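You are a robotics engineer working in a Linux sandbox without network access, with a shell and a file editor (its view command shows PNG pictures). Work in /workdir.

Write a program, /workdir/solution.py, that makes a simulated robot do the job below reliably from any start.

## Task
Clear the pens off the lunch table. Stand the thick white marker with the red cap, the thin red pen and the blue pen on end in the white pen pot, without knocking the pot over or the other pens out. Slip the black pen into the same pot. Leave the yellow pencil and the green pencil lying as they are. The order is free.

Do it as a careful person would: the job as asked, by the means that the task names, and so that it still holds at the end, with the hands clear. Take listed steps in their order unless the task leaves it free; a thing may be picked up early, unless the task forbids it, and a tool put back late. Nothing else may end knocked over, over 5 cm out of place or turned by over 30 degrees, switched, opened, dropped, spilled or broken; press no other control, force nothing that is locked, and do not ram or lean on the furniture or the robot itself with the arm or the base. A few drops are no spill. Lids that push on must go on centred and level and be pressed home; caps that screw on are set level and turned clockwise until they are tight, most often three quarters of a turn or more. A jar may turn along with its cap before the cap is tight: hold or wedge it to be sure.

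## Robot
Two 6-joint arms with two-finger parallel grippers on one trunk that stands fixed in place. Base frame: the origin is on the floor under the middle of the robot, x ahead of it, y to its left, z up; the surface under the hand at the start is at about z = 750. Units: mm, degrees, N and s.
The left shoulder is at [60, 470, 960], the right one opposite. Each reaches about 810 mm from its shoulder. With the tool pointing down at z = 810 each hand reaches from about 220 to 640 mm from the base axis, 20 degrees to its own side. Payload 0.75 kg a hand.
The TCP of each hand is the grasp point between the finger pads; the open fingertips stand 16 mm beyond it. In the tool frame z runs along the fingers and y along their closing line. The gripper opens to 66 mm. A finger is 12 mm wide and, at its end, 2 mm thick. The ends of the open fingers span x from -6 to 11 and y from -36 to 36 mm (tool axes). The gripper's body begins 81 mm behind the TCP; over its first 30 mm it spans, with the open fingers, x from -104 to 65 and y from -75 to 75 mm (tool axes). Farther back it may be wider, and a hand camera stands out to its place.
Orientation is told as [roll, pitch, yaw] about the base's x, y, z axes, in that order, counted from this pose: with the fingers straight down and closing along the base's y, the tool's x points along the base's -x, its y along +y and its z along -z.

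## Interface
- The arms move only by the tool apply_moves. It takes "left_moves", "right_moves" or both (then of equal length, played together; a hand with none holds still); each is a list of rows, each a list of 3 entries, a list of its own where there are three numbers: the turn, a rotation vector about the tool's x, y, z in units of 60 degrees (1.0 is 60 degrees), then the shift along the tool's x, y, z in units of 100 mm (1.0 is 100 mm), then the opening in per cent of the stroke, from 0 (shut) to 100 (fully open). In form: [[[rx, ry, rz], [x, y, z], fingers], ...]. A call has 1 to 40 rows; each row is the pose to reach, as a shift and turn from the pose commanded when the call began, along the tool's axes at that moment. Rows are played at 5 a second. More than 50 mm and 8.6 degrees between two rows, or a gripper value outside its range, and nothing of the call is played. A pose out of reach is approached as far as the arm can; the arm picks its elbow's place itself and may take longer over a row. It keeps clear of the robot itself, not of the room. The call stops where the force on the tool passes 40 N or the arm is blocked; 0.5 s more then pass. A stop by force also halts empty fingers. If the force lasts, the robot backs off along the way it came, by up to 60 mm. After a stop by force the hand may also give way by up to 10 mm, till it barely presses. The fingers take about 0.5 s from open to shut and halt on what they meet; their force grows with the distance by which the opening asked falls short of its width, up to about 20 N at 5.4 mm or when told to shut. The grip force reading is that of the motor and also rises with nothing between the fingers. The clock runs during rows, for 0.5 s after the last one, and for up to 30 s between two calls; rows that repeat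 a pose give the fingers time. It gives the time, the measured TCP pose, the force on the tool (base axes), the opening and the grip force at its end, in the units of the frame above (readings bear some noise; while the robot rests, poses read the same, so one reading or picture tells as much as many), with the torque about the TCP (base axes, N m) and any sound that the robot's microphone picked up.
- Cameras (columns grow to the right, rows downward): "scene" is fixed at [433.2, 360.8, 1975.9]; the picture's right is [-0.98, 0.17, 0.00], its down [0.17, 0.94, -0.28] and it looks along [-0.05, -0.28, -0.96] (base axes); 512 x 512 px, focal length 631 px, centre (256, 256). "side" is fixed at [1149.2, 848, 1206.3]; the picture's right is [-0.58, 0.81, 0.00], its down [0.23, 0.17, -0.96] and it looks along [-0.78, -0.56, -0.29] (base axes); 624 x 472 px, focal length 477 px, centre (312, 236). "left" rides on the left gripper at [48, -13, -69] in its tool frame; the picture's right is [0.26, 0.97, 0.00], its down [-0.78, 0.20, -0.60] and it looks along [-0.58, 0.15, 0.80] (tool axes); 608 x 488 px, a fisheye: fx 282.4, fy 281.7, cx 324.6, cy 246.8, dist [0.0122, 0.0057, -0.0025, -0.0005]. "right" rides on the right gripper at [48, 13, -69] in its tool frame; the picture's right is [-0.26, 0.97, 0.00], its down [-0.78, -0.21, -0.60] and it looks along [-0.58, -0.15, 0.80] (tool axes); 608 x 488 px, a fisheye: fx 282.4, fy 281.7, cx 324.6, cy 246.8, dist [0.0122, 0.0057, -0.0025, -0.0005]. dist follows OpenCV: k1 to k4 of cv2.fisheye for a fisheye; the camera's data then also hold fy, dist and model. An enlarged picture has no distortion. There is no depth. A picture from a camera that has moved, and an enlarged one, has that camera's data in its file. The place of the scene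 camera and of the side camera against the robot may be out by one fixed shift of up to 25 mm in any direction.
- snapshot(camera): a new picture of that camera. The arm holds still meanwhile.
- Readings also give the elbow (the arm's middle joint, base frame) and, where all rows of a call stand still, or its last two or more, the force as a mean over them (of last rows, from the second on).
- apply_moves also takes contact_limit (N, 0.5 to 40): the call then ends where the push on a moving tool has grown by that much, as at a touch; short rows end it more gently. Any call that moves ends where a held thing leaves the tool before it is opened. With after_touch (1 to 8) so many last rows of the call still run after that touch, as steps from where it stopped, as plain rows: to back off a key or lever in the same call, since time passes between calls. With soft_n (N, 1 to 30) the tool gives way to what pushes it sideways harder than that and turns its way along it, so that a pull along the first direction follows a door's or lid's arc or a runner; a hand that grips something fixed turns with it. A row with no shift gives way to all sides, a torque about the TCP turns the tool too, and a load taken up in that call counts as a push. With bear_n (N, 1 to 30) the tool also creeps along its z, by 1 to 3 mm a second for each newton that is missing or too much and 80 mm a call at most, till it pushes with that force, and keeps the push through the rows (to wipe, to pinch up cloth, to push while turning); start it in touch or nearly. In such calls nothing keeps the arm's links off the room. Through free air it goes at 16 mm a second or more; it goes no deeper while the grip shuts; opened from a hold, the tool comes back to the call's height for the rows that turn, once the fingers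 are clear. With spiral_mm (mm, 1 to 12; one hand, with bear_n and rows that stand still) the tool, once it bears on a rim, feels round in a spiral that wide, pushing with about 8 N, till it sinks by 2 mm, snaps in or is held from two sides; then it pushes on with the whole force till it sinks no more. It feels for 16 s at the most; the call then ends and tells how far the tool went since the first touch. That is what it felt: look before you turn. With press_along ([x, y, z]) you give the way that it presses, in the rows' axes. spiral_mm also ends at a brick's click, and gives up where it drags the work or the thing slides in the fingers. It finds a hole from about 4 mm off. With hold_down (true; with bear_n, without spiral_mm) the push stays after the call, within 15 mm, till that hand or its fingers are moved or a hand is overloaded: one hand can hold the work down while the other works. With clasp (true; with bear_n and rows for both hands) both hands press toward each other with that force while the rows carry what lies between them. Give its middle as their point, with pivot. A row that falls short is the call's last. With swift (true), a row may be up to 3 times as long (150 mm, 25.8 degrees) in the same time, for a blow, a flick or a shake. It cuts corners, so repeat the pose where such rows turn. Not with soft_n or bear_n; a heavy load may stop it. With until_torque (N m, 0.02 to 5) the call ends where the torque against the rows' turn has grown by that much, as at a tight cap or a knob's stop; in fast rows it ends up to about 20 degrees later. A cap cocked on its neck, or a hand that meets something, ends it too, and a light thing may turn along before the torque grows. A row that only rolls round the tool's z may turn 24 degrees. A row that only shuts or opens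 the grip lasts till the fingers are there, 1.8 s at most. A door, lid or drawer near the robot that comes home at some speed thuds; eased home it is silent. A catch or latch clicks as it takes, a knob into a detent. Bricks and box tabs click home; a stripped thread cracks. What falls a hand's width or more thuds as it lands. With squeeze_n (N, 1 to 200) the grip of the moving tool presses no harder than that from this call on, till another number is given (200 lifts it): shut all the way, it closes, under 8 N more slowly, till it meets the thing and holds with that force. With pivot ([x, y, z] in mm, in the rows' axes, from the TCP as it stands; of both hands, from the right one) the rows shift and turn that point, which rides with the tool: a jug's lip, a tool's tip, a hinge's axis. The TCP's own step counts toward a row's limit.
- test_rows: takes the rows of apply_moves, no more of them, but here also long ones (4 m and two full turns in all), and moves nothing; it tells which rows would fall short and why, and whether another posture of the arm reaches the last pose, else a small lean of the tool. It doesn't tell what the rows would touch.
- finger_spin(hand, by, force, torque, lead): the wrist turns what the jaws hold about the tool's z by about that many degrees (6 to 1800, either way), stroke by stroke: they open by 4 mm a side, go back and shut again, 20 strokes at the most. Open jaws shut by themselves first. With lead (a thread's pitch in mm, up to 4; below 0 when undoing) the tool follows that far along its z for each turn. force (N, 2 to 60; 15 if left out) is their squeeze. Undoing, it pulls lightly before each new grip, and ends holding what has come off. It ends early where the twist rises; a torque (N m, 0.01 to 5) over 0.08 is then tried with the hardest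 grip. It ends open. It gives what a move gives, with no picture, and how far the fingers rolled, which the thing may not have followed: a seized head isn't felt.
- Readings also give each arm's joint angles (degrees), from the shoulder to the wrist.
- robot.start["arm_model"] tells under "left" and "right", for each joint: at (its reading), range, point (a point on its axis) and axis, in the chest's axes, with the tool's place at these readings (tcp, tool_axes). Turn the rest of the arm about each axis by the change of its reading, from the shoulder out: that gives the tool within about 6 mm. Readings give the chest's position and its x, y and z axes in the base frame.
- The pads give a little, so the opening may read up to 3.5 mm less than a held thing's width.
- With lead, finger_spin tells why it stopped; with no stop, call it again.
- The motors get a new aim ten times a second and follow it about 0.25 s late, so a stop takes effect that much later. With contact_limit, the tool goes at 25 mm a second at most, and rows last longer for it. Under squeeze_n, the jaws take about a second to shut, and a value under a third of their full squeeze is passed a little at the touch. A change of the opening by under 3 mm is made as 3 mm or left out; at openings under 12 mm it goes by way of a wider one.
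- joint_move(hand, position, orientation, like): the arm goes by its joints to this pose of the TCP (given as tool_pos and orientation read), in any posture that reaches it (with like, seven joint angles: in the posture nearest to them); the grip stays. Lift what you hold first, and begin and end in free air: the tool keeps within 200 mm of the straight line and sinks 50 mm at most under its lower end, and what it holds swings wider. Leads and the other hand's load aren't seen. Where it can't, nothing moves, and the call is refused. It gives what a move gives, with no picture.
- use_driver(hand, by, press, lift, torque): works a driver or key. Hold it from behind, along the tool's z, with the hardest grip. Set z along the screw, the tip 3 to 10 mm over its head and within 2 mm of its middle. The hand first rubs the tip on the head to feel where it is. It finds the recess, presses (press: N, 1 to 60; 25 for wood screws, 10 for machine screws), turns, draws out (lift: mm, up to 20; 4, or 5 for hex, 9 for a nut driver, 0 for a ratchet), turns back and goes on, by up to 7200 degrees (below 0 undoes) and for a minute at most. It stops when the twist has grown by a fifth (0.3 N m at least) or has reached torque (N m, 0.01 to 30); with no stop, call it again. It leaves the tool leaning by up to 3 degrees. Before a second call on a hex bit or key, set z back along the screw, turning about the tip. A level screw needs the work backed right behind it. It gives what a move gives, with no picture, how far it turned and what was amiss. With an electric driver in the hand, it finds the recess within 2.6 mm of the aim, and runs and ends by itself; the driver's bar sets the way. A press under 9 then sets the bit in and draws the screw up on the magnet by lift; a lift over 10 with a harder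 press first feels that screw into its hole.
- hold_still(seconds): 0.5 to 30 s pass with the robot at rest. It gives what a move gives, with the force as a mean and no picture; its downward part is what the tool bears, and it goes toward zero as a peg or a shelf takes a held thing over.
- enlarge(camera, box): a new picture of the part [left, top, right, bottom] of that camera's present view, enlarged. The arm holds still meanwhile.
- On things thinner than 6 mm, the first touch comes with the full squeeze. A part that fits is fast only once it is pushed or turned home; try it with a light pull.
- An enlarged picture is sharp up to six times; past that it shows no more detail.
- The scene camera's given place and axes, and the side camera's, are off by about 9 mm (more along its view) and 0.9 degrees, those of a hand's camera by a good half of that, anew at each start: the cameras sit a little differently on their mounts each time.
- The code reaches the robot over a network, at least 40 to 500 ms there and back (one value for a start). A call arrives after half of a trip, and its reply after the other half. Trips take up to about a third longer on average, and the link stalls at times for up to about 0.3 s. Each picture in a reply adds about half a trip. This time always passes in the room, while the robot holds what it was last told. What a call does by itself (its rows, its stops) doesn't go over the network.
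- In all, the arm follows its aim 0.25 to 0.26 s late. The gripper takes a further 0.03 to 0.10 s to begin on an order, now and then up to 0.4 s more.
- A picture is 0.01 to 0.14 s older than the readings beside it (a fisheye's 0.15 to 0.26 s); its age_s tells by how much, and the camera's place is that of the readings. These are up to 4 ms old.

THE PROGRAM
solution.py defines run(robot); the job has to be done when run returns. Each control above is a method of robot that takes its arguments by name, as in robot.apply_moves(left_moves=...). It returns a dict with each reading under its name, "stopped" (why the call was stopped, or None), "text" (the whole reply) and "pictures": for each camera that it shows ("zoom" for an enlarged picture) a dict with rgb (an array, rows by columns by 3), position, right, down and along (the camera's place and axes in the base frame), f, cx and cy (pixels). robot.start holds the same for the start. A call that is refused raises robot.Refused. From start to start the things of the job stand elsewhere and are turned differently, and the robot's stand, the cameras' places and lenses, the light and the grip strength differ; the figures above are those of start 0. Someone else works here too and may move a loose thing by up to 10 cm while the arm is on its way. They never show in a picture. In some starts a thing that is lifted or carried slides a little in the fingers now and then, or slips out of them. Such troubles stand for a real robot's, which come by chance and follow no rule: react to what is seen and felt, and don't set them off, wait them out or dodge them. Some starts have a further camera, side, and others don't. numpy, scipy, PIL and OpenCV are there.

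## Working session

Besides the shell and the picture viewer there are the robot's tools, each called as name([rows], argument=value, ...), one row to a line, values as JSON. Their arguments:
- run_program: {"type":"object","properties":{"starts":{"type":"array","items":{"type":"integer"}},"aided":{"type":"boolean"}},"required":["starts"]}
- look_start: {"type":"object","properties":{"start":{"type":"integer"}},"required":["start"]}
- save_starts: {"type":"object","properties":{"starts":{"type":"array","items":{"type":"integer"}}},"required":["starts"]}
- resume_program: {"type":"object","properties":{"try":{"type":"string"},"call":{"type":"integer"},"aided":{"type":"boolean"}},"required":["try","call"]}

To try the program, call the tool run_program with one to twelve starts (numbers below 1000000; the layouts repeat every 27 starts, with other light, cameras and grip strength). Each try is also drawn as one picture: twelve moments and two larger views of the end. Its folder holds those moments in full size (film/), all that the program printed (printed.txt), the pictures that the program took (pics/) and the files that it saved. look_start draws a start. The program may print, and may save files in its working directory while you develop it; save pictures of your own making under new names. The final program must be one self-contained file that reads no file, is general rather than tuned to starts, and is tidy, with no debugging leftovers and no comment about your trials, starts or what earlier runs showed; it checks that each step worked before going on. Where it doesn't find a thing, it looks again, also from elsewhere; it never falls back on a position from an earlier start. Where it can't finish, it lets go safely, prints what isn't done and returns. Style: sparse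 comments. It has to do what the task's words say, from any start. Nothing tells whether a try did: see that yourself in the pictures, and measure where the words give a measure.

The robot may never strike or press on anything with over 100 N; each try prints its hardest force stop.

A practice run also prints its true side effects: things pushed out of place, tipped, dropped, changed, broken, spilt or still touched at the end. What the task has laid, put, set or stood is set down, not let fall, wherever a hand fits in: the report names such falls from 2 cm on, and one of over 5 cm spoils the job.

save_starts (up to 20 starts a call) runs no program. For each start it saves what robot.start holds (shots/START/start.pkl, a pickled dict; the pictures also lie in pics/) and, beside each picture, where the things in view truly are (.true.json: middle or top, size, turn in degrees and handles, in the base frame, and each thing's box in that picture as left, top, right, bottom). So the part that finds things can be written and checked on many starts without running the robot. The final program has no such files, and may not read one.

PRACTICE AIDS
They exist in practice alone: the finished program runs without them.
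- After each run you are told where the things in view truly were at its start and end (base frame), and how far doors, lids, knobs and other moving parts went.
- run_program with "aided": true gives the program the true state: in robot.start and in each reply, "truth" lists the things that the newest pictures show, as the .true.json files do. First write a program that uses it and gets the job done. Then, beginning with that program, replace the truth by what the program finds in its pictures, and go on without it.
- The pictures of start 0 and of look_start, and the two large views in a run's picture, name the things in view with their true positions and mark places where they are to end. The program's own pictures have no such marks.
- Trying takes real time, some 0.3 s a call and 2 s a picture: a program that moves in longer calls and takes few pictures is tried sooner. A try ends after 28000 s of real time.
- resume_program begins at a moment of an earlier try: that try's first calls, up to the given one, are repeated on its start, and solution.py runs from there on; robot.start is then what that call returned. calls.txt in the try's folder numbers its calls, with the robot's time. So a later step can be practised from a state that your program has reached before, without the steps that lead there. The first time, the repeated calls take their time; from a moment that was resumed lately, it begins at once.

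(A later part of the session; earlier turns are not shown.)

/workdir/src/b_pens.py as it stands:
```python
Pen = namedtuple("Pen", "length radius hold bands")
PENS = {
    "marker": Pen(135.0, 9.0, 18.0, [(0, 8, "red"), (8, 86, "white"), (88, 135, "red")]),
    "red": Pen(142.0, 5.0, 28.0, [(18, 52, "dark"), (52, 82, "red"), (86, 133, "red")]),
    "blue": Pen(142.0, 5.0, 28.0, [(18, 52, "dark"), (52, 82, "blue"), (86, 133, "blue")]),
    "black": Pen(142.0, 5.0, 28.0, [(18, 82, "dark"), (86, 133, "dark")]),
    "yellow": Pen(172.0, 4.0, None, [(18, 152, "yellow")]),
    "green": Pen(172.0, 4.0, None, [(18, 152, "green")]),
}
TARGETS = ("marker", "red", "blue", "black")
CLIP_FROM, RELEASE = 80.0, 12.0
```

run_program(starts=[28,4,5,9,10,11,13,14], aided=true)

```text
start 28: the program ran to its end; ended at 873 s after 789 calls; force stops 0; side effects: none; picture: runs/014_start28/film.png
truly, at the start (base frame, mm): marker pen middle [624.0, 262.0, 759.0], turned -12.0 degrees; pot of pens top [402.0, 53.0, 754.0], turned 161.0 degrees; pen middle [530.0, 129.0, 755.0], turned 97.0 degrees; pen middle [252.0, -163.0, 755.0], turned 104.0 degrees; pen middle [449.0, -129.0, 755.0], turned -80.0 degrees; pen pot middle [402.0, 53.0, 799.0], turned 161.0 degrees; pencil middle [600.0, -204.0, 754.0], turned 45.0 degrees; pencil middle [656.0, -260.0, 754.0], turned 45.0 degrees
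truly, at the end (base frame, mm): marker pen middle [408.0, 54.0, 815.0], turned -165.0 degrees; pot of pens top [402.0, 53.0, 754.0], turned 161.0 degrees; pen middle [415.0, 38.0, 816.0], turned 20.0 degrees; pen middle [400.0, 63.0, 818.0], turned 6.0 degrees; pen middle [413.0, 70.0, 820.0], turned 77.0 degrees; pen pot middle [402.0, 53.0, 799.0], turned 161.0 degrees; shift list middle [353.0, -636.0, 750.0], its own corners [[429.0, -802.0, 750.0], [535.0, -620.0, 750.0], [277.0, -471.0, 751.0], [172.0, -653.0, 750.0]], 100% lying open; paper cup middle [-35.0, -672.0, 806.0], turned 45.0 degrees
10 plan black right (0, 28.0, 20, 0, 0) True 0.0 
15 Looking again: the black pen lies too far from where it was expected.
24 plan black right (0, 28.0, 20, 0, 0) True 0.7 
53 lean black 3.1 [-4, -6, 153] 126.2 
69 release black 0.4 0.0 -1.9 [5, 3, 0] [0, -10, 4] [-3, -17, 4] true low -1
98 plan marker left (0, 18.0, 20, 0, 0) True 0.0 
116 Looking again: the grip missed the marker pen.
141 plan marker left (0, 18.0, 20, 0, 0) True 0.7 
159 Looking again: the grip missed the marker pen.
185 plan marker left (0, 18.0, 28, 0, 0) True 0.8 
203 Looking again: the marker pen is no longer in the hand.
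228 plan red left (0, 28.0, 20, 0, 0) True 0.0 
231 Looking again: the pot has been moved.
254 plan red left (0, 28.0, 20, 0, 0) True 0.7 
257 Looking again: the pot has been moved.
280 plan red left (0, 28.0, 28, 0, 0) True 0.8 
283 Looking again: the pot has been moved.
305 plan blue right (1, 60, 20, 15, 0) False 8.8 
364 plan marker left (0, 18.0, 10, 0, 0) True 1.0 
397 lean marker 0.5 [-28, -16, 150] 129.9 
414 release marker 4.5 0.0 -0.3 [-1, -1, 0] [-13, -4, 13] [-19, -3, 4] true low -2
457 plan red left (0, 28.0, 10, 0, 0) True 1.0 
460 Looking again: the pot has been moved.
496 plan blue right (0, 28.0, 20, 0, 0) True 0.0 
524 lean blue 3.4 [7, -2, 146] 130.5 
540 release blue 6.3 0.0 -4.9 [0, 2, 0] [-18, 9, 1] [-19, 8, 4] true low -1
582 plan red left (0, 28.0, 20, -8, 0) True 1.3 
591 Looking again: the red pen lies too far from where it was expected.
628 plan red left (0, 28.0, 20, 8, 0) True 1.3 
652 Looking again: stopped in row 1 (left hand): the held thing left the tool; the commanded pose is now the measu
692 plan red left (0, 28.0, 20, 0, 0) True 1.4 
728 lean red 4.6 [-24, -1, 151] 130.3 
744 release red 15.0 0.0 1.6 [-1, -1, 0] [-9, -24, 8] [-12, -25, 4] true low -1
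789 The marker and the three pens stand in the pot.
calls 789 pictures 208 t [873.0]

start 4: the program ran to its end; ended at 569 s after 444 calls; force stops 0; side effects: none; picture: runs/014_start4/film.png
truly, at the start (base frame, mm): marker pen middle [528.0, 338.0, 759.0], turned -105.0 degrees; pot of pens top [466.0, 161.0, 754.0], turned -93.0 degrees; pen middle [501.0, 241.0, 755.0], turned 171.0 degrees; pen middle [351.0, 16.0, 755.0], turned 85.0 degrees; pen middle [479.0, 47.0, 755.0], turned 22.0 degrees; pen pot middle [466.0, 161.0, 799.0], turned -93.0 degrees
truly, at the end (base frame, mm): marker pen middle [473.0, 158.0, 815.0], turned -172.0 degrees; pot of pens top [466.0, 161.0, 754.0], turned -93.0 degrees; pen middle [450.0, 156.0, 814.0], turned -97.0 degrees; pen middle [447.0, 173.0, 817.0], turned -139.0 degrees; pen middle [456.0, 165.0, 814.0], turned -140.0 degrees; pen pot middle [466.0, 161.0, 799.0], turned -93.0 degrees; paper cup middle [450.0, -800.0, 806.0], turned 90.0 degrees
11 plan marker left (0, 18.0, 20, 0, 0) True 0.0 
16 Looking again: the marker pen lies too far from where it was expected.
25 plan marker left (0, 18.0, 20, 0, 0) True 0.7 
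58 lean marker 5.1 [5, -6, 157] 124.7 
74 release marker 0.2 0.0 3.5 [-1, -1, 0] [-11, 3, 9] [-13, 6, 4] true low -1
103 plan red left (0, 28.0, 20, -15, -14) True 9.8 
140 lean red 4.7 [6, 4, 157] 126.2 
156 release red 6.6 0.0 1.5 [0, 2, 0] [0, 26, 8] [-2, 25, 4] true low -1
185 plan black right (1, 60, 30, 8, 14) False 4.1 
210 Looking again: the black pen is no longer in the hand.
235 plan black right (1, 60, 30, 0, 0) False 1.6 
290 plan blue left (0, 28.0, 10, 0, 0) True 1.0 
323 lean blue 1.7 [2, 2, 161] 116.7 
339 release blue 6.6 0.0 1.9 [0, 1, 0] [4, 21, 8] [8, 23, 4] true low -1
368 plan black left (0, 28.0, 28, 0, 0) True 1.1 
398 lean black 1.0 [9, 15, 172] 111.7 
415 release black 15.2 0.0 -0.2 [1, 0, 0] [10, 15, 17] [9, 21, 4] true low -1
444 The marker and the three pens stand in the pot.
calls 444 pictures 105 t [568.7]

start 5: the program ran to its end; ended at 716 s after 545 calls; force stops 0; side effects: none; picture: runs/014_start5/film.png
truly, at the start (base frame, mm): marker pen middle [564.0, 287.0, 759.0], turned -95.0 degrees; pot of pens top [585.0, 33.0, 754.0], turned 152.0 degrees; pen middle [520.0, 113.0, 755.0], turned 178.0 degrees; pen middle [515.0, -322.0, 755.0], turned -37.0 degrees; pen middle [428.0, -98.0, 755.0], turned -162.0 degrees; pen pot middle [585.0, 33.0, 799.0], turned 152.0 degrees
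truly, at the end (base frame, mm): marker pen middle [580.0, 41.0, 816.0], turned -6.0 degrees; pot of pens top [585.0, 33.0, 754.0], turned 152.0 degrees; pen middle [599.0, 10.0, 824.0], turned -66.0 degrees; pen middle [592.0, 26.0, 814.0], turned 12.0 degrees; pen middle [598.0, 45.0, 820.0], turned -57.0 degrees; pen pot middle [585.0, 33.0, 799.0], turned 152.0 degrees
13 plan red left (0, 28.0, 20, 0, 0) True 0.0 
22 Looking again: the red pen lies too far from where it was expected.
32 plan red left (0, 28.0, 28, 0, -14) True 3.4 
52 Looking again: the red pen does not sit well in the fingers.
79 plan marker left (0, 18.0, 20, 0, 0) True 0.0 
113 lean marker 0.7 [6, 1, 153] 125.0 
129 release marker 0.1 0.0 0.4 [1, 2, 0] [-1, 7, 6] [-3, 7, 4] true low 0
156 plan red left (0, 28.0, 20, 0, 0) True 0.7 
188 lean red 0.9 [9, 2, 152] 123.5 
204 release red 14.6 25.0 -4.9 [1, 3, 0] [10, -9, 26] [8, -6, 4] true low 22
231 plan blue right (0, 60, 20, 0, 0) False 0.0 
285 plan blue left (0, 28.0, 20, 0, 0) True 0.0 
317 lean blue 3.8 [-2, 3, 150] 126.1 
333 release blue 14.2 30.0 -3.3 [-2, -1, 0] [-12, -13, 33] [-17, -10, 4] true low 28
361 plan black right (0, 60, 20, 0, 0) False 0.0 
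410 plan black left (0, 28.0, 20, 0, 0) True 0.0 
441 lean black 2.9 [0, 1, 155] 121.7 
448 Looking again: the black pen is not over its place in the pot.
487 lean black 21.5 [-14, 33, 170] 117.0 
502 lean black 0.7 [0, 2, 161] 113.3 
518 release black 13.8 0.0 -1.4 [0, 1, 0] [2, 25, 5] [5, 24, 4] true low -1
545 The marker and the three pens stand in the pot.
calls 545 pictures 131 t [716.3]

start 9: the program ran to its end; ended at 877 s after 661 calls; force stops 0; side effects: none; picture: runs/014_start9/film.png
truly, at the start (base frame, mm): marker pen middle [363.0, 311.0, 759.0], turned -93.0 degrees; pot of pens top [396.0, 136.0, 754.0], turned -116.0 degrees; pen middle [579.0, 227.0, 755.0], turned -96.0 degrees; pen middle [426.0, -170.0, 755.0], turned 94.0 degrees; pen middle [548.0, -60.0, 755.0], turned 79.0 degrees; pen pot middle [396.0, 136.0, 799.0], turned -116.0 degrees
truly, at the end (base frame, mm): marker pen middle [404.0, 129.0, 816.0], turned 176.0 degrees; pot of pens top [396.0, 136.0, 754.0], turned -116.0 degrees; pen middle [382.0, 130.0, 815.0], turned -91.0 degrees; pen middle [417.0, 154.0, 824.0], turned 40.0 degrees; pen middle [416.0, 140.0, 821.0], turned -8.0 degrees; pen pot middle [396.0, 136.0, 799.0], turned -116.0 degrees; paper cup middle [550.0, -700.0, 806.0], turned 90.0 degrees
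11 plan marker left (0, 18.0, 20, 0, 0) True 0.0 
16 Looking again: the marker pen lies too far from where it was expected.
25 plan marker left (0, 18.0, 20, 0, 0) True 0.7 
58 lean marker 2.5 [12, 7, 156] 127.0 
74 release marker 2.0 0.0 -2.5 [-2, -1, 0] [-17, 2, 3] [-16, 3, 4] true low 0
104 plan red left (0, 28.0, 0, -8, 0) True 3.4 
130 Looking again: the red pen is no longer in the hand.
154 plan red left (0, 28.0, 28, 0, 0) True 3.0 
189 lean red 4.8 [4, 16, 152] 134.3 
205 release red 6.8 0.0 -1.4 [1, 0, 0] [-5, 23, 5] [-5, 25, 4] true low 1
236 plan blue right (0, 28.0, 20, 0, 0) True 0.0 
255 Looking again: the blue pen is no longer in the hand.
281 plan blue right (0, 28.0, 20, 0, 0) True 0.7 
318 lean blue 2.9 [10, 0, 159] 117.3 
334 release blue 14.2 15.0 -4.9 [-1, 3, 0] [9, 13, 16] [7, 8, 4] true low 11
364 plan black right (1, 60, 30, 0, 0) False 1.0 
373 Looking again: the black pen is not where it was seen.
398 plan black right (1, 112, 38, -8, -14) False 15.7 
403 Looking again: the black pen lies too far from where it was expected.
425 plan black right (1, 112, 38, -8, -28) False 17.1 
448 Looking again: the black pen is no longer in the hand.
471 plan black right (1, 60, 38, 0, 0) False 4.3 
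477 Looking again: the black pen lies too far from where it was expected.
499 plan black right (1, 60, 45, 0, 0) False 7.0 
507 Looking again: the black pen lies too far from where it was expected.
530 plan black right (1, 60, 45, 0, 0) False 7.9 
581 plan black left (0, 28.0, 20, 0, 0) True 0.0 
616 lean black 4.6 [6, 5, 172] 110.4 
632 release black 10.2 0.0 -0.7 [0, -2, 0] [-4, 15, 5] [-5, 15, 4] true low 0
661 The marker and the three pens stand in the pot.
calls 661 pictures 169 t [876.6]

start 10: the program ran to its end; ended at 710 s after 651 calls; force stops 2, the hardest at 40 N; side effects: none; picture: runs/014_start10/film.png
truly, at the start (base frame, mm): marker pen middle [470.0, 246.0, 759.0], turned 49.0 degrees; pot of pens top [603.0, 101.0, 754.0], turned -156.0 degrees; pen middle [439.0, 93.0, 755.0], turned -62.0 degrees; pen middle [522.0, -213.0, 755.0], turned 50.0 degrees; pen middle [676.0, -151.0, 755.0], turned 49.0 degrees; pen pot middle [603.0, 101.0, 799.0], turned -156.0 degrees
truly, at the end (base frame, mm): marker pen middle [612.0, 88.0, 820.0], turned 106.0 degrees; pot of pens top [603.0, 101.0, 754.0], turned -156.0 degrees; pen middle [609.0, 113.0, 815.0], turned 3.0 degrees; pen middle [605.0, 102.0, 816.0], turned 11.0 degrees; pen middle [600.0, 95.0, 820.0], turned 38.0 degrees; pen pot middle [603.0, 101.0, 799.0], turned -156.0 degrees
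11 plan marker left (0, 18.0, 20, 0, 0) True 0.0 
16 Looking again: the marker pen lies too far from where it was expected.
25 plan marker left (0, 18.0, 20, 0, 0) True 0.7 
33 Looking again: the marker pen is not where it was seen.
43 plan marker left (0, 18.0, 28, 0, 0) True 0.8 
75 lean marker 2.6 [5, -9, 170] 109.2 
92 release marker 1.8 5.0 -0.2 [1, 1, 0] [-4, 7, 16] [-6, 11, 4] true low -1
120 plan red left (1, 60, 20, 0, 0) False 0.0 
172 plan red left (0, 28.0, 20, 0, 0) True 0.0 
204 lean red 4.5 [1, -7, 162] 115.6 
221 release red 4.9 0.0 -0.2 [2, -4, 0] [-15, 4, 11] [-24, 6, 4] true low -1
250 plan blue right (1, 60, 20, 0, 0) False 0.0 
298 plan blue left (0, 28.0, 20, 0, 0) True 0.0 
328 lean blue 3.0 [-12, 0, 152] 125.3 
344 release blue 5.4 0.0 -0.5 [-1, -1, 0] [-17, -10, 5] [-18, -9, 4] true low -1
373 plan black right (1, 60, 38, 0, 0) False 3.9 
378 Looking again: the black pen lies too far from where it was expected.
399 plan black right (1, 60, 45, -8, 0) False 8.1 
407 Looking again: the black pen lies too far from where it was expected.
429 plan black right (1, 60, 38, -8, 0) False 4.8 
434 Looking again: the black pen lies too far from where it was expected.
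455 plan black right (1, 60, 38, -15, 0) False 8.4 
506 plan black left (0, 28.0, 20, 0, 0) True 0.0 
517 Looking again: stopped in row 1 (left hand): the force on the tool passed its limit at 40 N (the readings are 
541 plan black left (0, 28.0, 20, 0, 0) True 0.7 
552 Looking again: stopped in row 1 (left hand): the force on the tool passed its limit at 40 N (the readings are 
576 plan black left (0, 28.0, 28, 0, 0) True 0.8 
606 lean black 2.5 [-17, 5, 147] 131.8 
622 release black 10.5 0.0 0.7 [0, -2, 0] [-13, -16, 7] [-17, -16, 4] true low -1
651 The marker and the three pens stand in the pot.
calls 651 pictures 174 t [710.0]

start 11: the program ran to its end; ended at 496 s after 456 calls; force stops 0; side effects: none; picture: runs/014_start11/film.png
truly, at the start (base frame, mm): marker pen middle [514.0, 278.0, 759.0], turned -179.0 degrees; pot of pens top [569.0, 111.0, 754.0], turned 78.0 degrees; pen middle [492.0, 210.0, 755.0], turned 18.0 degrees; pen middle [545.0, -174.0, 755.0], turned -134.0 degrees; pen middle [492.0, -33.0, 755.0], turned 136.0 degrees; pen pot middle [569.0, 111.0, 799.0], turned 78.0 degrees
truly, at the end (base frame, mm): marker pen middle [588.0, 120.0, 821.0], turned -173.0 degrees; pot of pens top [569.0, 111.0, 754.0], turned 78.0 degrees; pen middle [576.0, 102.0, 813.0], turned 4.0 degrees; pen middle [561.0, 99.0, 814.0], turned -61.0 degrees; pen middle [567.0, 108.0, 816.0], turned -65.0 degrees; pen pot middle [569.0, 111.0, 799.0], turned 78.0 degrees
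11 plan red left (1, 60, 20, 0, 0) False 1.2 
53 plan marker left (0, 18.0, 10, 0, 0) True 1.2 
89 lean marker 1.0 [21, 15, 147] 131.7 
105 release marker 1.1 0.0 -3.9 [-2, -2, 0] [-17, -3, 2] [-16, -2, 4] true low 0
135 plan red left (0, 28.0, 20, 0, 0) True 0.0 
164 lean red 2.4 [-7, 15, 143] 136.9 
166 Looking again: the left arm fell short.
204 lean red 1.6 [2, 17, 158] 137.7 
220 release red 3.6 0.0 -4.0 [2, -5, 0] [-15, -14, 2] [-19, -10, 4] true low 2
248 plan blue right (0, 60, 20, 0, 0) False 0.0 
298 plan blue left (0, 28.0, 20, 0, 0) True 0.0 
332 lean blue 3.2 [-6, 4, 159] 120.4 
348 release blue 9.8 0.0 -2.8 [3, 0, 0] [-15, 18, 3] [-17, 21, 4] true low 6
377 plan black left (0, 28.0, 20, 0, 0) True 0.0 
411 lean black 5.6 [-10, 1, 166] 114.5 
427 release black 14.2 0.0 -3.4 [4, 0, 0] [-14, 23, 2] [-17, 24, 4] true low 1
456 The marker and the three pens stand in the pot.
calls 456 pictures 104 t [495.6]

start 13: the program ran to its end; ended at 467 s after 392 calls; force stops 0; side effects: none; picture: runs/014_start13/film.png
truly, at the start (base frame, mm): marker pen middle [356.0, 268.0, 759.0], turned -81.0 degrees; pot of pens top [402.0, 59.0, 754.0], turned -3.0 degrees; pen middle [513.0, 182.0, 755.0], turned -170.0 degrees; pen middle [536.0, -258.0, 755.0], turned 171.0 degrees; pen middle [581.0, -27.0, 755.0], turned -73.0 degrees; pen pot middle [402.0, 59.0, 799.0], turned -3.0 degrees
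truly, at the end (base frame, mm): marker pen middle [418.0, 51.0, 817.0], turned 87.0 degrees; pot of pens top [402.0, 59.0, 754.0], turned -3.0 degrees; pen middle [402.0, 53.0, 812.0], turned -91.0 degrees; pen middle [392.0, 72.0, 816.0], turned 56.0 degrees; pen middle [396.0, 55.0, 824.0], turned 27.0 degrees; pen pot middle [402.0, 59.0, 799.0], turned -3.0 degrees
11 plan red left (0, 28.0, 0, 0, 0) True 2.4 
43 lean red 1.9 [-4, 8, 157] 120.5 
59 release red 0.3 0.0 -1.9 [0, 1, 0] [-3, 16, 4] [-2, 17, 4] true low -1
86 plan marker left (0, 18.0, 20, 0, 0) True 0.0 
117 lean marker 3.0 [-7, -1, 158] 124.2 
133 release marker 9.6 0.0 2.4 [1, 0, 0] [11, 13, 8] [12, 16, 4] true low -1
161 plan blue right (0, 28.0, 20, 0, 0) True 0.0 
168 Looking again: the blue pen lies too far from where it was expected.
189 plan blue right (0, 28.0, 20, 0, 0) True 0.7 
223 lean blue 3.4 [17, -3, 159] 117.1 
239 release blue 9.5 0.0 -1.6 [-2, 0, 0] [-23, -4, 4] [-24, -4, 4] true low -1
266 plan black right (0, 28.0, 36, -8, -28) True 7.2 
301 lean black 3.7 [-2, 8, 156] 125.8 
317 release black 19.8 0.0 0.4 [-1, 2, 0] [-16, -2, 6] [-19, -5, 4] true low -1
392 The marker and the three pens stand in the pot.
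calls 392 pictures 94 t [466.6]

start 14: the program ran to its end; ended at 467 s after 356 calls; force stops 0; side effects: none; picture: runs/014_start14/film.png
truly, at the start (base frame, mm): marker pen middle [384.0, 239.0, 759.0], turned 147.0 degrees; pot of pens top [513.0, 23.0, 754.0], turned -104.0 degrees; pen middle [517.0, 142.0, 755.0], turned -176.0 degrees; pen middle [492.0, -265.0, 755.0], turned 139.0 degrees; pen middle [607.0, -104.0, 755.0], turned -129.0 degrees; pen pot middle [513.0, 23.0, 799.0], turned -104.0 degrees
truly, at the end (base frame, mm): marker pen middle [513.0, 19.0, 822.0], turned 97.0 degrees; pot of pens top [522.0, 19.0, 754.0], turned -102.0 degrees; pen middle [529.0, 10.0, 813.0], turned 4.0 degrees; pen middle [516.0, 32.0, 815.0], turned -178.0 degrees; pen middle [528.0, 29.0, 814.0], turned 116.0 degrees; pen pot middle [522.0, 19.0, 799.0], turned -102.0 degrees
11 plan red left (0, 28.0, 28, 0, 0) True 0.8 
17 Looking again: the red pen lies too far from where it was expected.
26 plan red left (0, 28.0, 20, 0, 0) True 0.8 
58 lean red 2.8 [4, 1, 158] 120.5 
74 release red 0.6 0.0 -5.1 [2, -6, 0] [-14, 0, 1] [-18, 5, 4] true low 1
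104 plan marker left (0, 18.0, 20, 0, -14) True 1.6 
134 lean marker 1.8 [-8, -18, 161] 118.5 
150 release marker 7.0 0.0 -3.5 [5, -1, 0] [-3, 15, 2] [-6, 19, 4] true low -1
179 plan blue right (0, 28.0, 20, 0, 0) True 0.0 
184 Looking again: the blue pen lies too far from where it was expected.
206 plan blue right (0, 28.0, 20, 0, 0) True 0.7 
236 lean blue 2.5 [-4, 12, 154] 122.0 
252 release blue 15.8 25.0 -4.2 [2, -2, 0] [16, 9, 27] [15, 5, 4] true low 18
280 plan black right (0, 28.0, 20, 0, 0) True 0.0 
313 lean black 7.3 [-3, -5, 154] 123.8 
329 release black 22.4 35.0 -6.1 [4, 0, 0] [18, -2, 35] [17, -11, 4] true low 29
356 The marker and the three pens stand in the pot.
calls 356 pictures 88 t [467.3]
```

```bash
cd /workdir; ls; wc -l src/*.py; cat dev/build.sh; cat src/g_job.py
```

```text
dev
pics
runs
shots
solution.py
src
start0
   73 src/a_geom.py
   13 src/b_pens.py
  142 src/c_arm.py
  241 src/d_plan.py
   74 src/e_view.py
  248 src/f_see.py
  305 src/g_job.py
 1096 total
#!/bin/bash
# usage: build.sh rec|final
cd /workdir
parts="src/a_geom.py src/b_pens.py src/c_arm.py src/d_plan.py src/e_view.py src/f_see.py src/g_job.py"
case $1 in
 rec) (cat $parts; echo; echo; cat dev/rec.py) > solution.py;;
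 final) cat $parts | grep -v 'NOTE' > solution.py;;
esac
python -c "import ast;ast.parse(open('solution.py').read())" && wc -l solution.py
class Job:
    def __init__(self, robot):
        self.robot = robot
        self.arms = [Arm(robot, "left"), Arm(robot, "right")]
        self.arms[0].partner, self.arms[1].partner = self.arms[::-1]
        self.world = World()
        scene = robot.start["pictures"]["scene"]
        self.scene_place, self.scene_axes = np.array(scene["position"], float), camera_axes(scene)
        self.scene_shift = np.zeros(3)
        self.sighting = None
        self.grasp, self.chances = None, 0
        self.attempts, self.searched = Counter(), False

    def holder(self):
        return next((arm for arm in self.arms if arm.grip), None)

    def waiting(self):
        return [name for name in TARGETS if name in self.world.lying]

    def unplaced(self):
        return [name for name in TARGETS if name not in self.world.potted]

    def travel(self, arm, goal):
        if goal is None:
            raise Trouble(f"the {arm.name} arm cannot reach")
        for stop in self.world.route(arm, goal):
            start, pieces = arm.q, int(np.abs(stop - arm.q).max() / 70) + 1
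            for k in range(1, pieces + 1):
                arm.swing(start + (stop - start) * k / pieces)

    def rise(self, arm):
        """Takes a low hand straight up, or draws its pen back out of the pot."""
        if arm.opening == 0 and not arm.grip:
            arm.set_fingers(34)
        way, height = UP, TABLE + HOVER - 30 - arm.p[2]
        if self.world.pot is not None and norm((arm.p - self.world.pot) * FLAT) < 90 and arm.p[2] > POT_RIM:
            height = POT_RIM + READY - (arm.foot() if arm.grip else arm.p - 30 * UP)[2]
            if arm.grip and arm.foot()[2] < arm.p[2] - 80:
                way = -arm.r @ arm.grip.down
        if height > 10:
            arm.move(arm.p + (height + 25) * way, step=12)

    def withdraw(self, arms=None):
        for arm in 2 * sorted(arms or self.arms, key=lambda arm: abs(arm.p[1])):
            with suppress(Trouble):
                self.rise(arm)
                if np.abs(arm.q - arm.rest).max() > 8:
                    self.travel(arm, arm.rest)

    def scene_views(self, *regions):
        place = self.scene_place + self.scene_shift
        views = views_of([look(self.robot, "scene", place, self.scene_axes, points) for points in regions])
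        for view in views:
            view.position = view.position + self.scene_shift
        return views

    def hand_view(self, arm, points):
        arm.finish(self.robot.hold_still(seconds=0.5))
        return views_of([look(self.robot, arm.name, arm.p + arm.r @ arm.mount[0], arm.mount[1] @ arm.r.T, points)])[0]

    def pot_view(self, observer):
        view = self.hand_view(observer, around(self.world.pot + np.outer([40, 190], UP), 110))
        if not align_with_pot(view, self.world.pot):
            raise Trouble("the pot is not where it was seen")
        return view

    def pot_views(self, observer):
        views = []
        observer.open_wide()
        for posture in self.world.viewpoints(observer):
            self.travel(observer, posture)
            views.append(self.pot_view(observer))
        return views

    def sweep(self):
        """Views of the whole table from the cameras on the hands."""
        for arm in self.arms:
            if not arm.grip:
                for x, y in ((420, 430), (680, 380), (680, 90), (400, 110)):
                    target = np.array([x, -arm.sign * y, TABLE])
                    with suppress(Trouble):
                        arm.open_wide()
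                        self.travel(arm, camera_posture(arm, target, bearing(target - arm.shoulder), 420, 62)[0])
                        yield self.hand_view(arm, around(target, 240))
                self.withdraw()

    def recalibrate(self, shift):
        self.scene_shift = self.scene_shift + shift
        self.world.move_by(shift)

    def survey(self):
        """Finds the pot and the things that lie on the table, and then the pens that stand in the pot."""
        self.withdraw()
        world, holder = self.world, self.holder()
        corners = 220 * heading(np.arange(0, 360, 45.0))
        tiles = self.scene_views(*([x, y, TABLE] + corners for x, y in product((380, 660), (-280, 50, 380))))
        plan = plan_view(tiles)
        pot = search_pot(plan, tiles)
        if pot is None:
            pots = (search_pot(plan_view([view]), [view]) for view in self.sweep())
            pot = next((pot for pot in pots if pot is not None), None)
            self.withdraw()
            if pot is None:
                raise Trouble("the pot was not seen")
        if world.pot is not None:
            world.move_by(pot - world.pot)
        names = [name for name in PENS if not (holder and name == holder.grip.name)]
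        world.pot, world.lying, world.room = pot, search_pens(plan, names, pot), lambda points: plan.at("room", points)

        # A pen that has not moved in this view, though the hand found it elsewhere, shows the scene camera's error.
        if self.sighting:
            (name, seen, shift), self.sighting = self.sighting, None
            if name in world.lying and norm(world.lying[name] - seen).max() < 8:
                self.recalibrate(shift)

        absent = [name for name in TARGETS if name in names and name not in world.lying]
        world.potted = {name: rod for name, rod in world.potted.items() if name in absent}
        if absent:
            views = [view for view in self.scene_views(around(world.pot + 80 * UP, 110)) if align_with_pot(view, world.pot)]
            nearer, farther = sorted(self.arms, key=lambda arm: norm(arm.shoulder - world.pot))
            observer = holder.partner if holder else farther if self.searched else nearer
            world.potted = find_potted(views + self.pot_views(observer), absent, world.pot)
            self.withdraw()

    def look_elsewhere(self):
        world = self.world
        for view in self.sweep():
            world.lying.update(search_pens(plan_view([view]), self.unplaced(), world.pot))
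            if self.waiting():
                break
        self.withdraw()

    def check_pot_stays(self):
        pot = self.world.pot
        floor = pot + np.array([12, 28])[:, None, None] * heading(np.arange(0, 360, 20.0))
        if self.scene_views(around(pot, 200))[0].at("table", floor).mean() > 0.5:
            raise Trouble("the pot has been moved")

    def pick(self, grasp):
        arm, name, style, world = grasp.arm, grasp.grip.name, grasp.style, self.world
        seen = rod = world.lying[name]
        arm.open_wide()
        self.travel(arm, arm.solve(grasp.p + HOVER * UP, grasp.r))
        for height, reach in ((55, 70), (22, 25), (8, 14)):
            if height > 10 and norm(grasp.p - world.pot) < 200:
                self.check_pot_stays()
            rod = find_lying(self.hand_view(arm, around(rod, reach + 10)), name, rod, reach)
            if rod is None:
                raise Trouble(f"the {name} pen is not where it was seen")
            shift = (rod - seen).mean(axis=0) * FLAT
            self.sighting = name, seen, shift
            p, r, grip = grasp_pose(name, rod * FLAT + rod[:, 2].mean() * UP, style)
            if norm(shift) > 25 or slant(rod[None] * FLAT, seen)[0] > 16 or arm.solve(p, r) is None:
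                raise Trouble(f"the {name} pen lies too far from where it was expected")
            arm.move(p + height * UP, r, opening=STROKE if height > 30 else opening_for(name, style))
        self.sighting = None
        self.recalibrate(shift)
        arm.touch_down(36)
        arm.set_fingers(2 * PENS[name].radius + 8, squeeze_n=10)
        if style.roll:
            arm.touch_down(28)
        arm.set_fingers(0, squeeze_n=10 if style.spot > CLIP_FROM else 20)
        if not arm.holds(name):
            raise Trouble(f"the grip missed the {name} pen")
        arm.grip, self.grasp = grip, grasp._replace(p=p, r=r)
        del world.lying[name]
        arm.move(p + HOVER * UP, step=15)

    def lay(self, arm):
        """Lays the held pen in a handy place, or else back where it came from."""
        laid = self.world.relay(self.grasp, self.arms) or self.grasp
        self.travel(arm, arm.solve(laid.p + HOVER * UP, laid.r))
        arm.move(laid.p + 12 * UP)
        arm.touch_down(40)
        arm.let_go(opening_for(laid.grip.name, laid.style))
        arm.move(laid.p + HOVER * UP)

    def see_held(self, arm, views):
        rod = find_held(views, arm.grip.name, arm.held_rod())
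        if rod is None:
            raise Trouble(f"the {arm.grip.name} pen was not seen in the hand")
        return rod

    def measure_grip(self, arm):
        """Measures the held pen against the pot. It can slide and turn in the fingers; the rest is the pot's offset."""
        rod, points = self.see_held(arm, self.pot_views(arm.partner)), along(arm.held_rod(), 150)
        spot, low = points[norm(points - arm.p).argmin()], rod[:, 2].argmin()
        down = unit(rod[low] - rod[1 - low])
        shift = spot - rod[low] - down * (spot[2] - rod[low, 2]) / min(down[2], -0.5)
        self.world.move_by(shift * FLAT)
        held = (rod + shift * FLAT - arm.p) @ arm.r
        arm.grip = Grip(arm.grip.name, held, held[low], down @ arm.r)

    def line_up(self, arm):
        """Brings the held pen over the pot, leaning as it should, and returns its line into the pot."""
        world, name = self.world, arm.grip.name
        for _ in range(3):
            plan = world.insertion(arm.grip, world.approaches(arm, arm.grip))
            if plan is None or norm(arm.grip.foot) < POT_RIM - POT_FLOOR - 20:
                break
            intended = plan.r @ arm.grip.down
            self.withdraw([arm.partner])
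            self.travel(arm, arm.solve(world.pot + (POT_RIM - TABLE + READY) * UP - plan.r @ arm.grip.foot, plan.r))
            self.measure_grip(arm)
            NOTE.append(("lean", name, float(np.degrees(norm(arm.r @ arm.grip.down - intended))), arm.foot() - world.pot, float(norm(arm.grip.foot))))
            if norm(arm.r @ arm.grip.down - intended) < np.radians(10) and norm(arm.grip.foot) > POT_RIM - POT_FLOOR - 20:
                return world.insertion(arm.grip, [(0, arm.r)])
        self.chances = 0
        raise Trouble(f"the {name} pen does not sit well in the fingers")

    def insert(self, arm):
        world, name = self.world, arm.grip.name
        plan = self.line_up(arm)
        down, slack = plan.r @ arm.grip.down, np.zeros(3)

        def line(height):
            return world.pot + plan.foot + down * (height - POT_FLOOR) / down[2]

        def lower(height, step):
            arm.move(line(height) + slack - plan.r @ arm.grip.foot, step=step)

        # The arm sags as it moves sideways and tracks well only on its way down, so the line is entered from above.
        arm.move(arm.aim_p + (ENTRY - READY) * UP)
        lower(POT_RIM + ENTRY, 15)
        for height, step in ((POT_RIM + 60, 15), (POT_RIM + 38, 8), (POT_RIM + 15, 8)):
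            lower(height, step)
            slack = np.clip(slack + 0.8 * (line(height) - arm.foot()) * FLAT, -10, 10)
        view = self.pot_view(arm.partner)
        foot = min(self.see_held(arm, [view]), key=lambda end: end[2])
        if norm(np.cross(foot - arm.foot(), unit(foot - view.position))) > 14:
            raise Trouble(f"the {name} pen is not over its place in the pot")
        for height in np.linspace(POT_RIM, POT_FLOOR + plan.drop + 2, 9):
            lower(height, 6)
            if arm.lag() > 5:
                arm.move(arm.aim_p + arm.lag() * UP)
                break
        NOTE.append(("release", name, plan.cost, plan.drop, arm.lag(), slack, arm.foot() - world.pot, plan.foot))
        if arm.foot()[2] > POT_FLOOR + 40:
            raise Trouble(f"the {name} pen met something in the pot")
        world.potted[name] = arm.held_rod()
        arm.let_go(2 * PENS[name].radius + RELEASE)
        arm.move(arm.aim_p + 80 * UP, step=15)
        arm.move(arm.aim_p + 40 * UP - 40 * plan.r[:, 2])

    def deliver(self, arm):
        """Puts the held pen in the pot; if that cannot be done from this grip, lays it down to take it anew."""
        self.chances -= 1
        if self.chances < 0:
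            self.lay(arm)
        else:
            self.insert(arm)

    def take_next(self):
        """Picks up a pen: first those beside the pot, while little stands out of it, then the thick marker."""
        world = self.world

        def urgency(name):
            return self.attempts[name] // 3, rod_distance(world.pot, world.lying[name]) > 125, name != "marker"

        for name in sorted(self.waiting(), key=urgency):
            grasp, direct = world.plan(name, self.arms)
            if grasp:
                self.attempts[name] += 1
                world.tried[name, grasp.arm.name, grasp.style] += 1
                self.chances = 3 if direct else 0
                NOTE.append(("plan", name, grasp.arm.name, tuple(grasp.style), direct, grasp.cost))
                self.pick(grasp)
                return
        raise Trouble("no pen can be reached")

    def work(self):
        """One round of the job; False once there is nothing more to do."""
        self.survey()
        if not self.unplaced():
            return False
        if not self.holder():
            if not self.waiting():
                self.look_elsewhere()
            if not self.waiting():
                again, self.searched = not self.searched, True
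                return again
            self.take_next()
        self.deliver(self.grasp.arm)
        return True

    def run(self):
        for _ in range(24):
            try:
                if not self.work():
                    break
            except Trouble as trouble:
                print(f"Looking again: {trouble}.")
        if self.holder():
            self.withdraw()
            with suppress(Trouble):
                self.lay(self.holder())
        self.withdraw()
        if self.unplaced():
            print("Not done. Not seen standing in the pot: " + ", ".join(self.unplaced()) + ".")
        else:
            print("The marker and the three pens stand in the pot.")


def run(robot):
    Job(robot).run()
```

```bash
cd /workdir; cat src/a_geom.py src/b_pens.py src/c_arm.py
```

```text
"""Stands the marker and the three pens in the pen pot and leaves the pencils alone."""
from collections import Counter, defaultdict, namedtuple
from contextlib import suppress
from itertools import product, takewhile

import cv2
import numpy as np
from scipy.spatial.transform import Rotation

TABLE = 750.0
POT_R, POT_INNER, POT_FLOOR, POT_RIM = 40.0, 36.5, TABLE + 4, TABLE + 98
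SHELF = np.array([175.0, 615.0, 835.0])
AREA = (160, -520), (900, 600)
CREAM = (1.0, 0.95, 0.76)
UP, FLAT = np.array([0.0, 0.0, 1.0]), np.array([1.0, 1.0, 0.0])
DOWN = np.diag([-1.0, 1.0, -1.0])

UPPER_ARM, FOREARM, HAND = np.array([59.55, 0.0, 300.0]), 300.0, 199.7
Q_MIN = np.array([-175, -104, 2, -175, -105, -175])
Q_MAX = np.array([175, 70, 178, 175, 126, 175])
STROKE, FINGER_END, FINGER_HALF = 66.0, 16.0, 6.0


def rot(axis, degrees):
    c, s = np.cos(np.radians(degrees)), np.sin(np.radians(degrees))
    i, j = {"x": (1, 2), "y": (2, 0), "z": (0, 1)}[axis]
    m = np.eye(3)
    m[i, i], m[j, j], m[j, i], m[i, j] = c, c, s, -s
    return m


def norm(v):
    return np.linalg.norm(v, axis=-1)


def unit(v):
    return v / norm(v)[..., None]


def bearing(v):
    return np.degrees(np.arctan2(v[1], v[0]))


def heading(degrees):
    a = np.radians(degrees)
    return np.stack([np.cos(a), np.sin(a), 0 * a], axis=-1)


def along(rod, count):
    """Evenly spaced points of a rod, which is an array of its two ends."""
    t = np.linspace(0, 1, count)[:, None]
    return rod[..., :1, :] * (1 - t) + rod[..., 1:, :] * t


def rod_distance(points, rod):
    d = rod[1] - rod[0]
    t = np.clip((points - rod[0]) @ d / (d @ d), 0, 1)
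    return norm(points - rod[0] - t[..., None] * d)


def box_distance(*beyond):
    beyond = np.stack(beyond, axis=-1)
    return norm(np.maximum(beyond, 0)) + np.minimum(beyond.max(axis=-1), 0)


def distance_to_pot(points, pot):
    return box_distance(norm(points[..., :2] - pot[:2]) - POT_R, points[..., 2] - POT_RIM)


def camera_axes(picture):
    return np.array([picture["right"], picture["down"], picture["along"]], float)


Pen = namedtuple("Pen", "length radius hold bands")
PENS = {
    "marker": Pen(135.0, 9.0, 18.0, [(0, 8, "red"), (8, 86, "white"), (88, 135, "red")]),
    "red": Pen(142.0, 5.0, 28.0, [(18, 52, "dark"), (52, 82, "red"), (86, 133, "red")]),
    "blue": Pen(142.0, 5.0, 28.0, [(18, 52, "dark"), (52, 82, "blue"), (86, 133, "blue")]),
    "black": Pen(142.0, 5.0, 28.0, [(18, 82, "dark"), (86, 133, "dark")]),
    "yellow": Pen(172.0, 4.0, None, [(18, 152, "yellow")]),
    "green": Pen(172.0, 4.0, None, [(18, 152, "green")]),
}
TARGETS = ("marker", "red", "blue", "black")
CLIP_FROM, RELEASE = 80.0, 12.0


class Trouble(Exception):
    """A step did not work out; the job looks again and plans anew."""


Grip = namedtuple("Grip", "name rod foot down")


def hand_spheres(opening):
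    """The gripper as rows of x, y, z and radius in tool axes; the fingertips come first."""
    h = opening / 2
    fingers = [(0, h + 1, 10, 6), (0, h + 4, -5, 11), (-10, h + 11, -30, 12), (10, h + 11, -30, 12),
               (-16, h + 16, -54, 13), (16, h + 16, -54, 13)]
    rows = [(x, side * y, z, r) for x, y, z, r in fingers for side in (1, -1)]
    rows += [(x, y, -89, 17) for x in (-10, 10) for y in (-62, -32, 0, 32, 62)]
    rows += [(50, 0, -74, 20), (-88, 0, -120, 32), (-50, 0, -122, 22)]
    rows += [(0, 0, z, 36) for z in (-130, -165, -200)]
    return np.array(rows, float)


class Arm:
    def __init__(self, robot, name):
        self.robot, self.name = robot, name
        self.sign = 1 if name == "right" else -1
        self.shoulder = np.array(robot.start["chest position"]) + robot.start["arm_model"][name]["point"][1]
        self.read(robot.start)
        self.aim_p, self.aim_r, self.opening = self.p, self.r, STROKE
        self.grip = self.partner = None
        camera = robot.start["pictures"][name]
        self.mount = self.r.T @ (camera["position"] - self.p), camera_axes(camera) @ self.r
        self.rest = self.solve(self.shoulder + [180, -40 * self.sign, 100], DOWN)

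    def read(self, reply):
        self.p = np.array(reply[self.name + "_tool_pos"], float)
        self.r = Rotation.from_euler("xyz", reply[self.name + "_orientation"], degrees=True).as_matrix() @ DOWN
        self.q = np.delete(reply[self.name + "_joint angles"], 2)
        self.width = reply[self.name + "_gripper_width"]

    def forward(self, q):
        r = rot("z", self.sign * q[0]) @ rot("y", q[1])
        elbow = self.shoulder + r @ UPPER_ARM
        r = r @ rot("y", q[2])
        wrist = elbow + FOREARM * r[:, 2]
        r = r @ rot("z", self.sign * q[3]) @ rot("y", q[4]) @ rot("z", self.sign * q[5])
        return wrist + HAND * r[:, 2], r, elbow

    def solve(self, p, r):
        """Joint angles for a pose, well off the limits and the singular postures, or None."""
        w = p - HAND * r[:, 2] - self.shoulder
        d, upper = norm(w), norm(UPPER_ARM)
        if not 150 < d < upper + FOREARM - 12:
            return None
        crook = np.degrees(np.arctan2(UPPER_ARM[0], UPPER_ARM[2]))
        bend = np.degrees(np.arccos((d * d - upper ** 2 - FOREARM ** 2) / (2 * upper * FOREARM)))
        rise = np.degrees(np.arccos((d * d + upper ** 2 - FOREARM ** 2) / (2 * upper * d)))
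        waist, lift = bearing(w), np.degrees(np.arccos(w[2] / d)) - rise - crook
        m = (rot("z", waist) @ rot("y", lift + bend + crook)).T @ r
        q = np.array([self.sign * waist, lift, bend + crook, self.sign * bearing(m[:, 2]),
                      np.degrees(np.arccos(np.clip(m[2, 2], -1, 1))), self.sign * bearing([-m[2, 0], m[2, 1]])])
        return q if q[4] > 18 and np.all(q > Q_MIN + 4) and np.all(q < Q_MAX - 4) else None

    def body(self, q, opening=None):
        """Spheres that cover the hand, the pen that it holds and the forearm."""
        p, r, elbow = self.forward(q)
        hand = hand_spheres(self.opening if opening is None else opening)
        if self.grip and opening is None:
            hand = np.vstack([hand, np.c_[along(self.grip.rod, 8), np.full(8, PENS[self.grip.name].radius)]])
        forearm = along(np.array([p - HAND * r[:, 2], elbow]), 6)[1:]
        return np.vstack([np.c_[p + hand[:, :3] @ r.T, hand[:, 3]], np.c_[forearm, np.full(5, 35)]])

    def finish(self, reply):
        """Takes in a reply, and makes sure that the move went through and that no pen was lost."""
        trouble = reply["stopped"] or ("out of reach" in reply["text"] and f"the {self.name} arm fell short")
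        self.read(reply)
        self.partner.read(reply)
        if trouble:
            self.aim_p, self.aim_r = self.p, self.r
        for arm in (self, self.partner):
            if arm.grip and not arm.holds(arm.grip.name):
                trouble, arm.grip = f"the {arm.grip.name} pen is no longer in the hand", None
        if trouble:
            raise Trouble(trouble)

    def swing(self, q):
        p, r, _ = self.forward(q)
        try:
            reply = self.robot.joint_move(
                hand=self.name, position=p.tolist(), like=np.insert(q, 2, 0).tolist(),
                orientation=Rotation.from_matrix(r @ DOWN).as_euler("xyz", degrees=True).tolist())
        except self.robot.Refused as refusal:
            raise Trouble(str(refusal))
        self.aim_p, self.aim_r = p, r
        self.finish(reply)

    def move(self, p, r=None, opening=None, step=25.0, **options):
        """A straight move of the commanded pose."""
        r = self.aim_r if r is None else r
        self.opening = self.opening if opening is None else opening
        turn = Rotation.from_matrix(self.aim_r.T @ r).as_rotvec(degrees=True)
        shift = self.aim_r.T @ (p - self.aim_p)
        count = int(np.clip(np.ceil(max(norm(shift) / step, norm(turn) / 6)), 1, 40))
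        rows = [[(turn * k / 60).tolist(), (shift * k / 100).tolist(), 100 * self.opening / STROKE]
                for k in np.arange(1, count + 1) / count]
        try:
            reply = self.robot.apply_moves(**{self.name + "_moves": rows}, **options)
        except self.robot.Refused as refusal:
            raise Trouble(str(refusal))
        self.aim_p, self.aim_r = p, r
        self.finish(reply)

    def set_fingers(self, opening, **options):
        self.move(self.aim_p, opening=opening, **options)

    def open_wide(self):
        if self.opening < STROKE:
            self.set_fingers(STROKE)

    def holds(self, name):
        return abs(self.width - 2 * PENS[name].radius) < 4

    def held_rod(self):
        return self.p + self.grip.rod @ self.r.T

    def foot(self):
        return self.p + self.r @ self.grip.foot

    def let_go(self, opening):
        self.grip = None
        self.set_fingers(opening)

    def lag(self):
        return self.p[2] - self.aim_p[2]

    def touch_down(self, most):
        """Sinks in short steps until the tool stays behind its command, then takes the push off the table."""
        for _ in range(int(most / 4)):
            before = self.p[2]
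            self.move(self.aim_p - 4 * UP)
            if before - self.p[2] < 1.5 < self.lag():
                return self.move(self.aim_p + (self.lag() + 6) * UP)
        raise Trouble("the table was not felt where it was expected")
```

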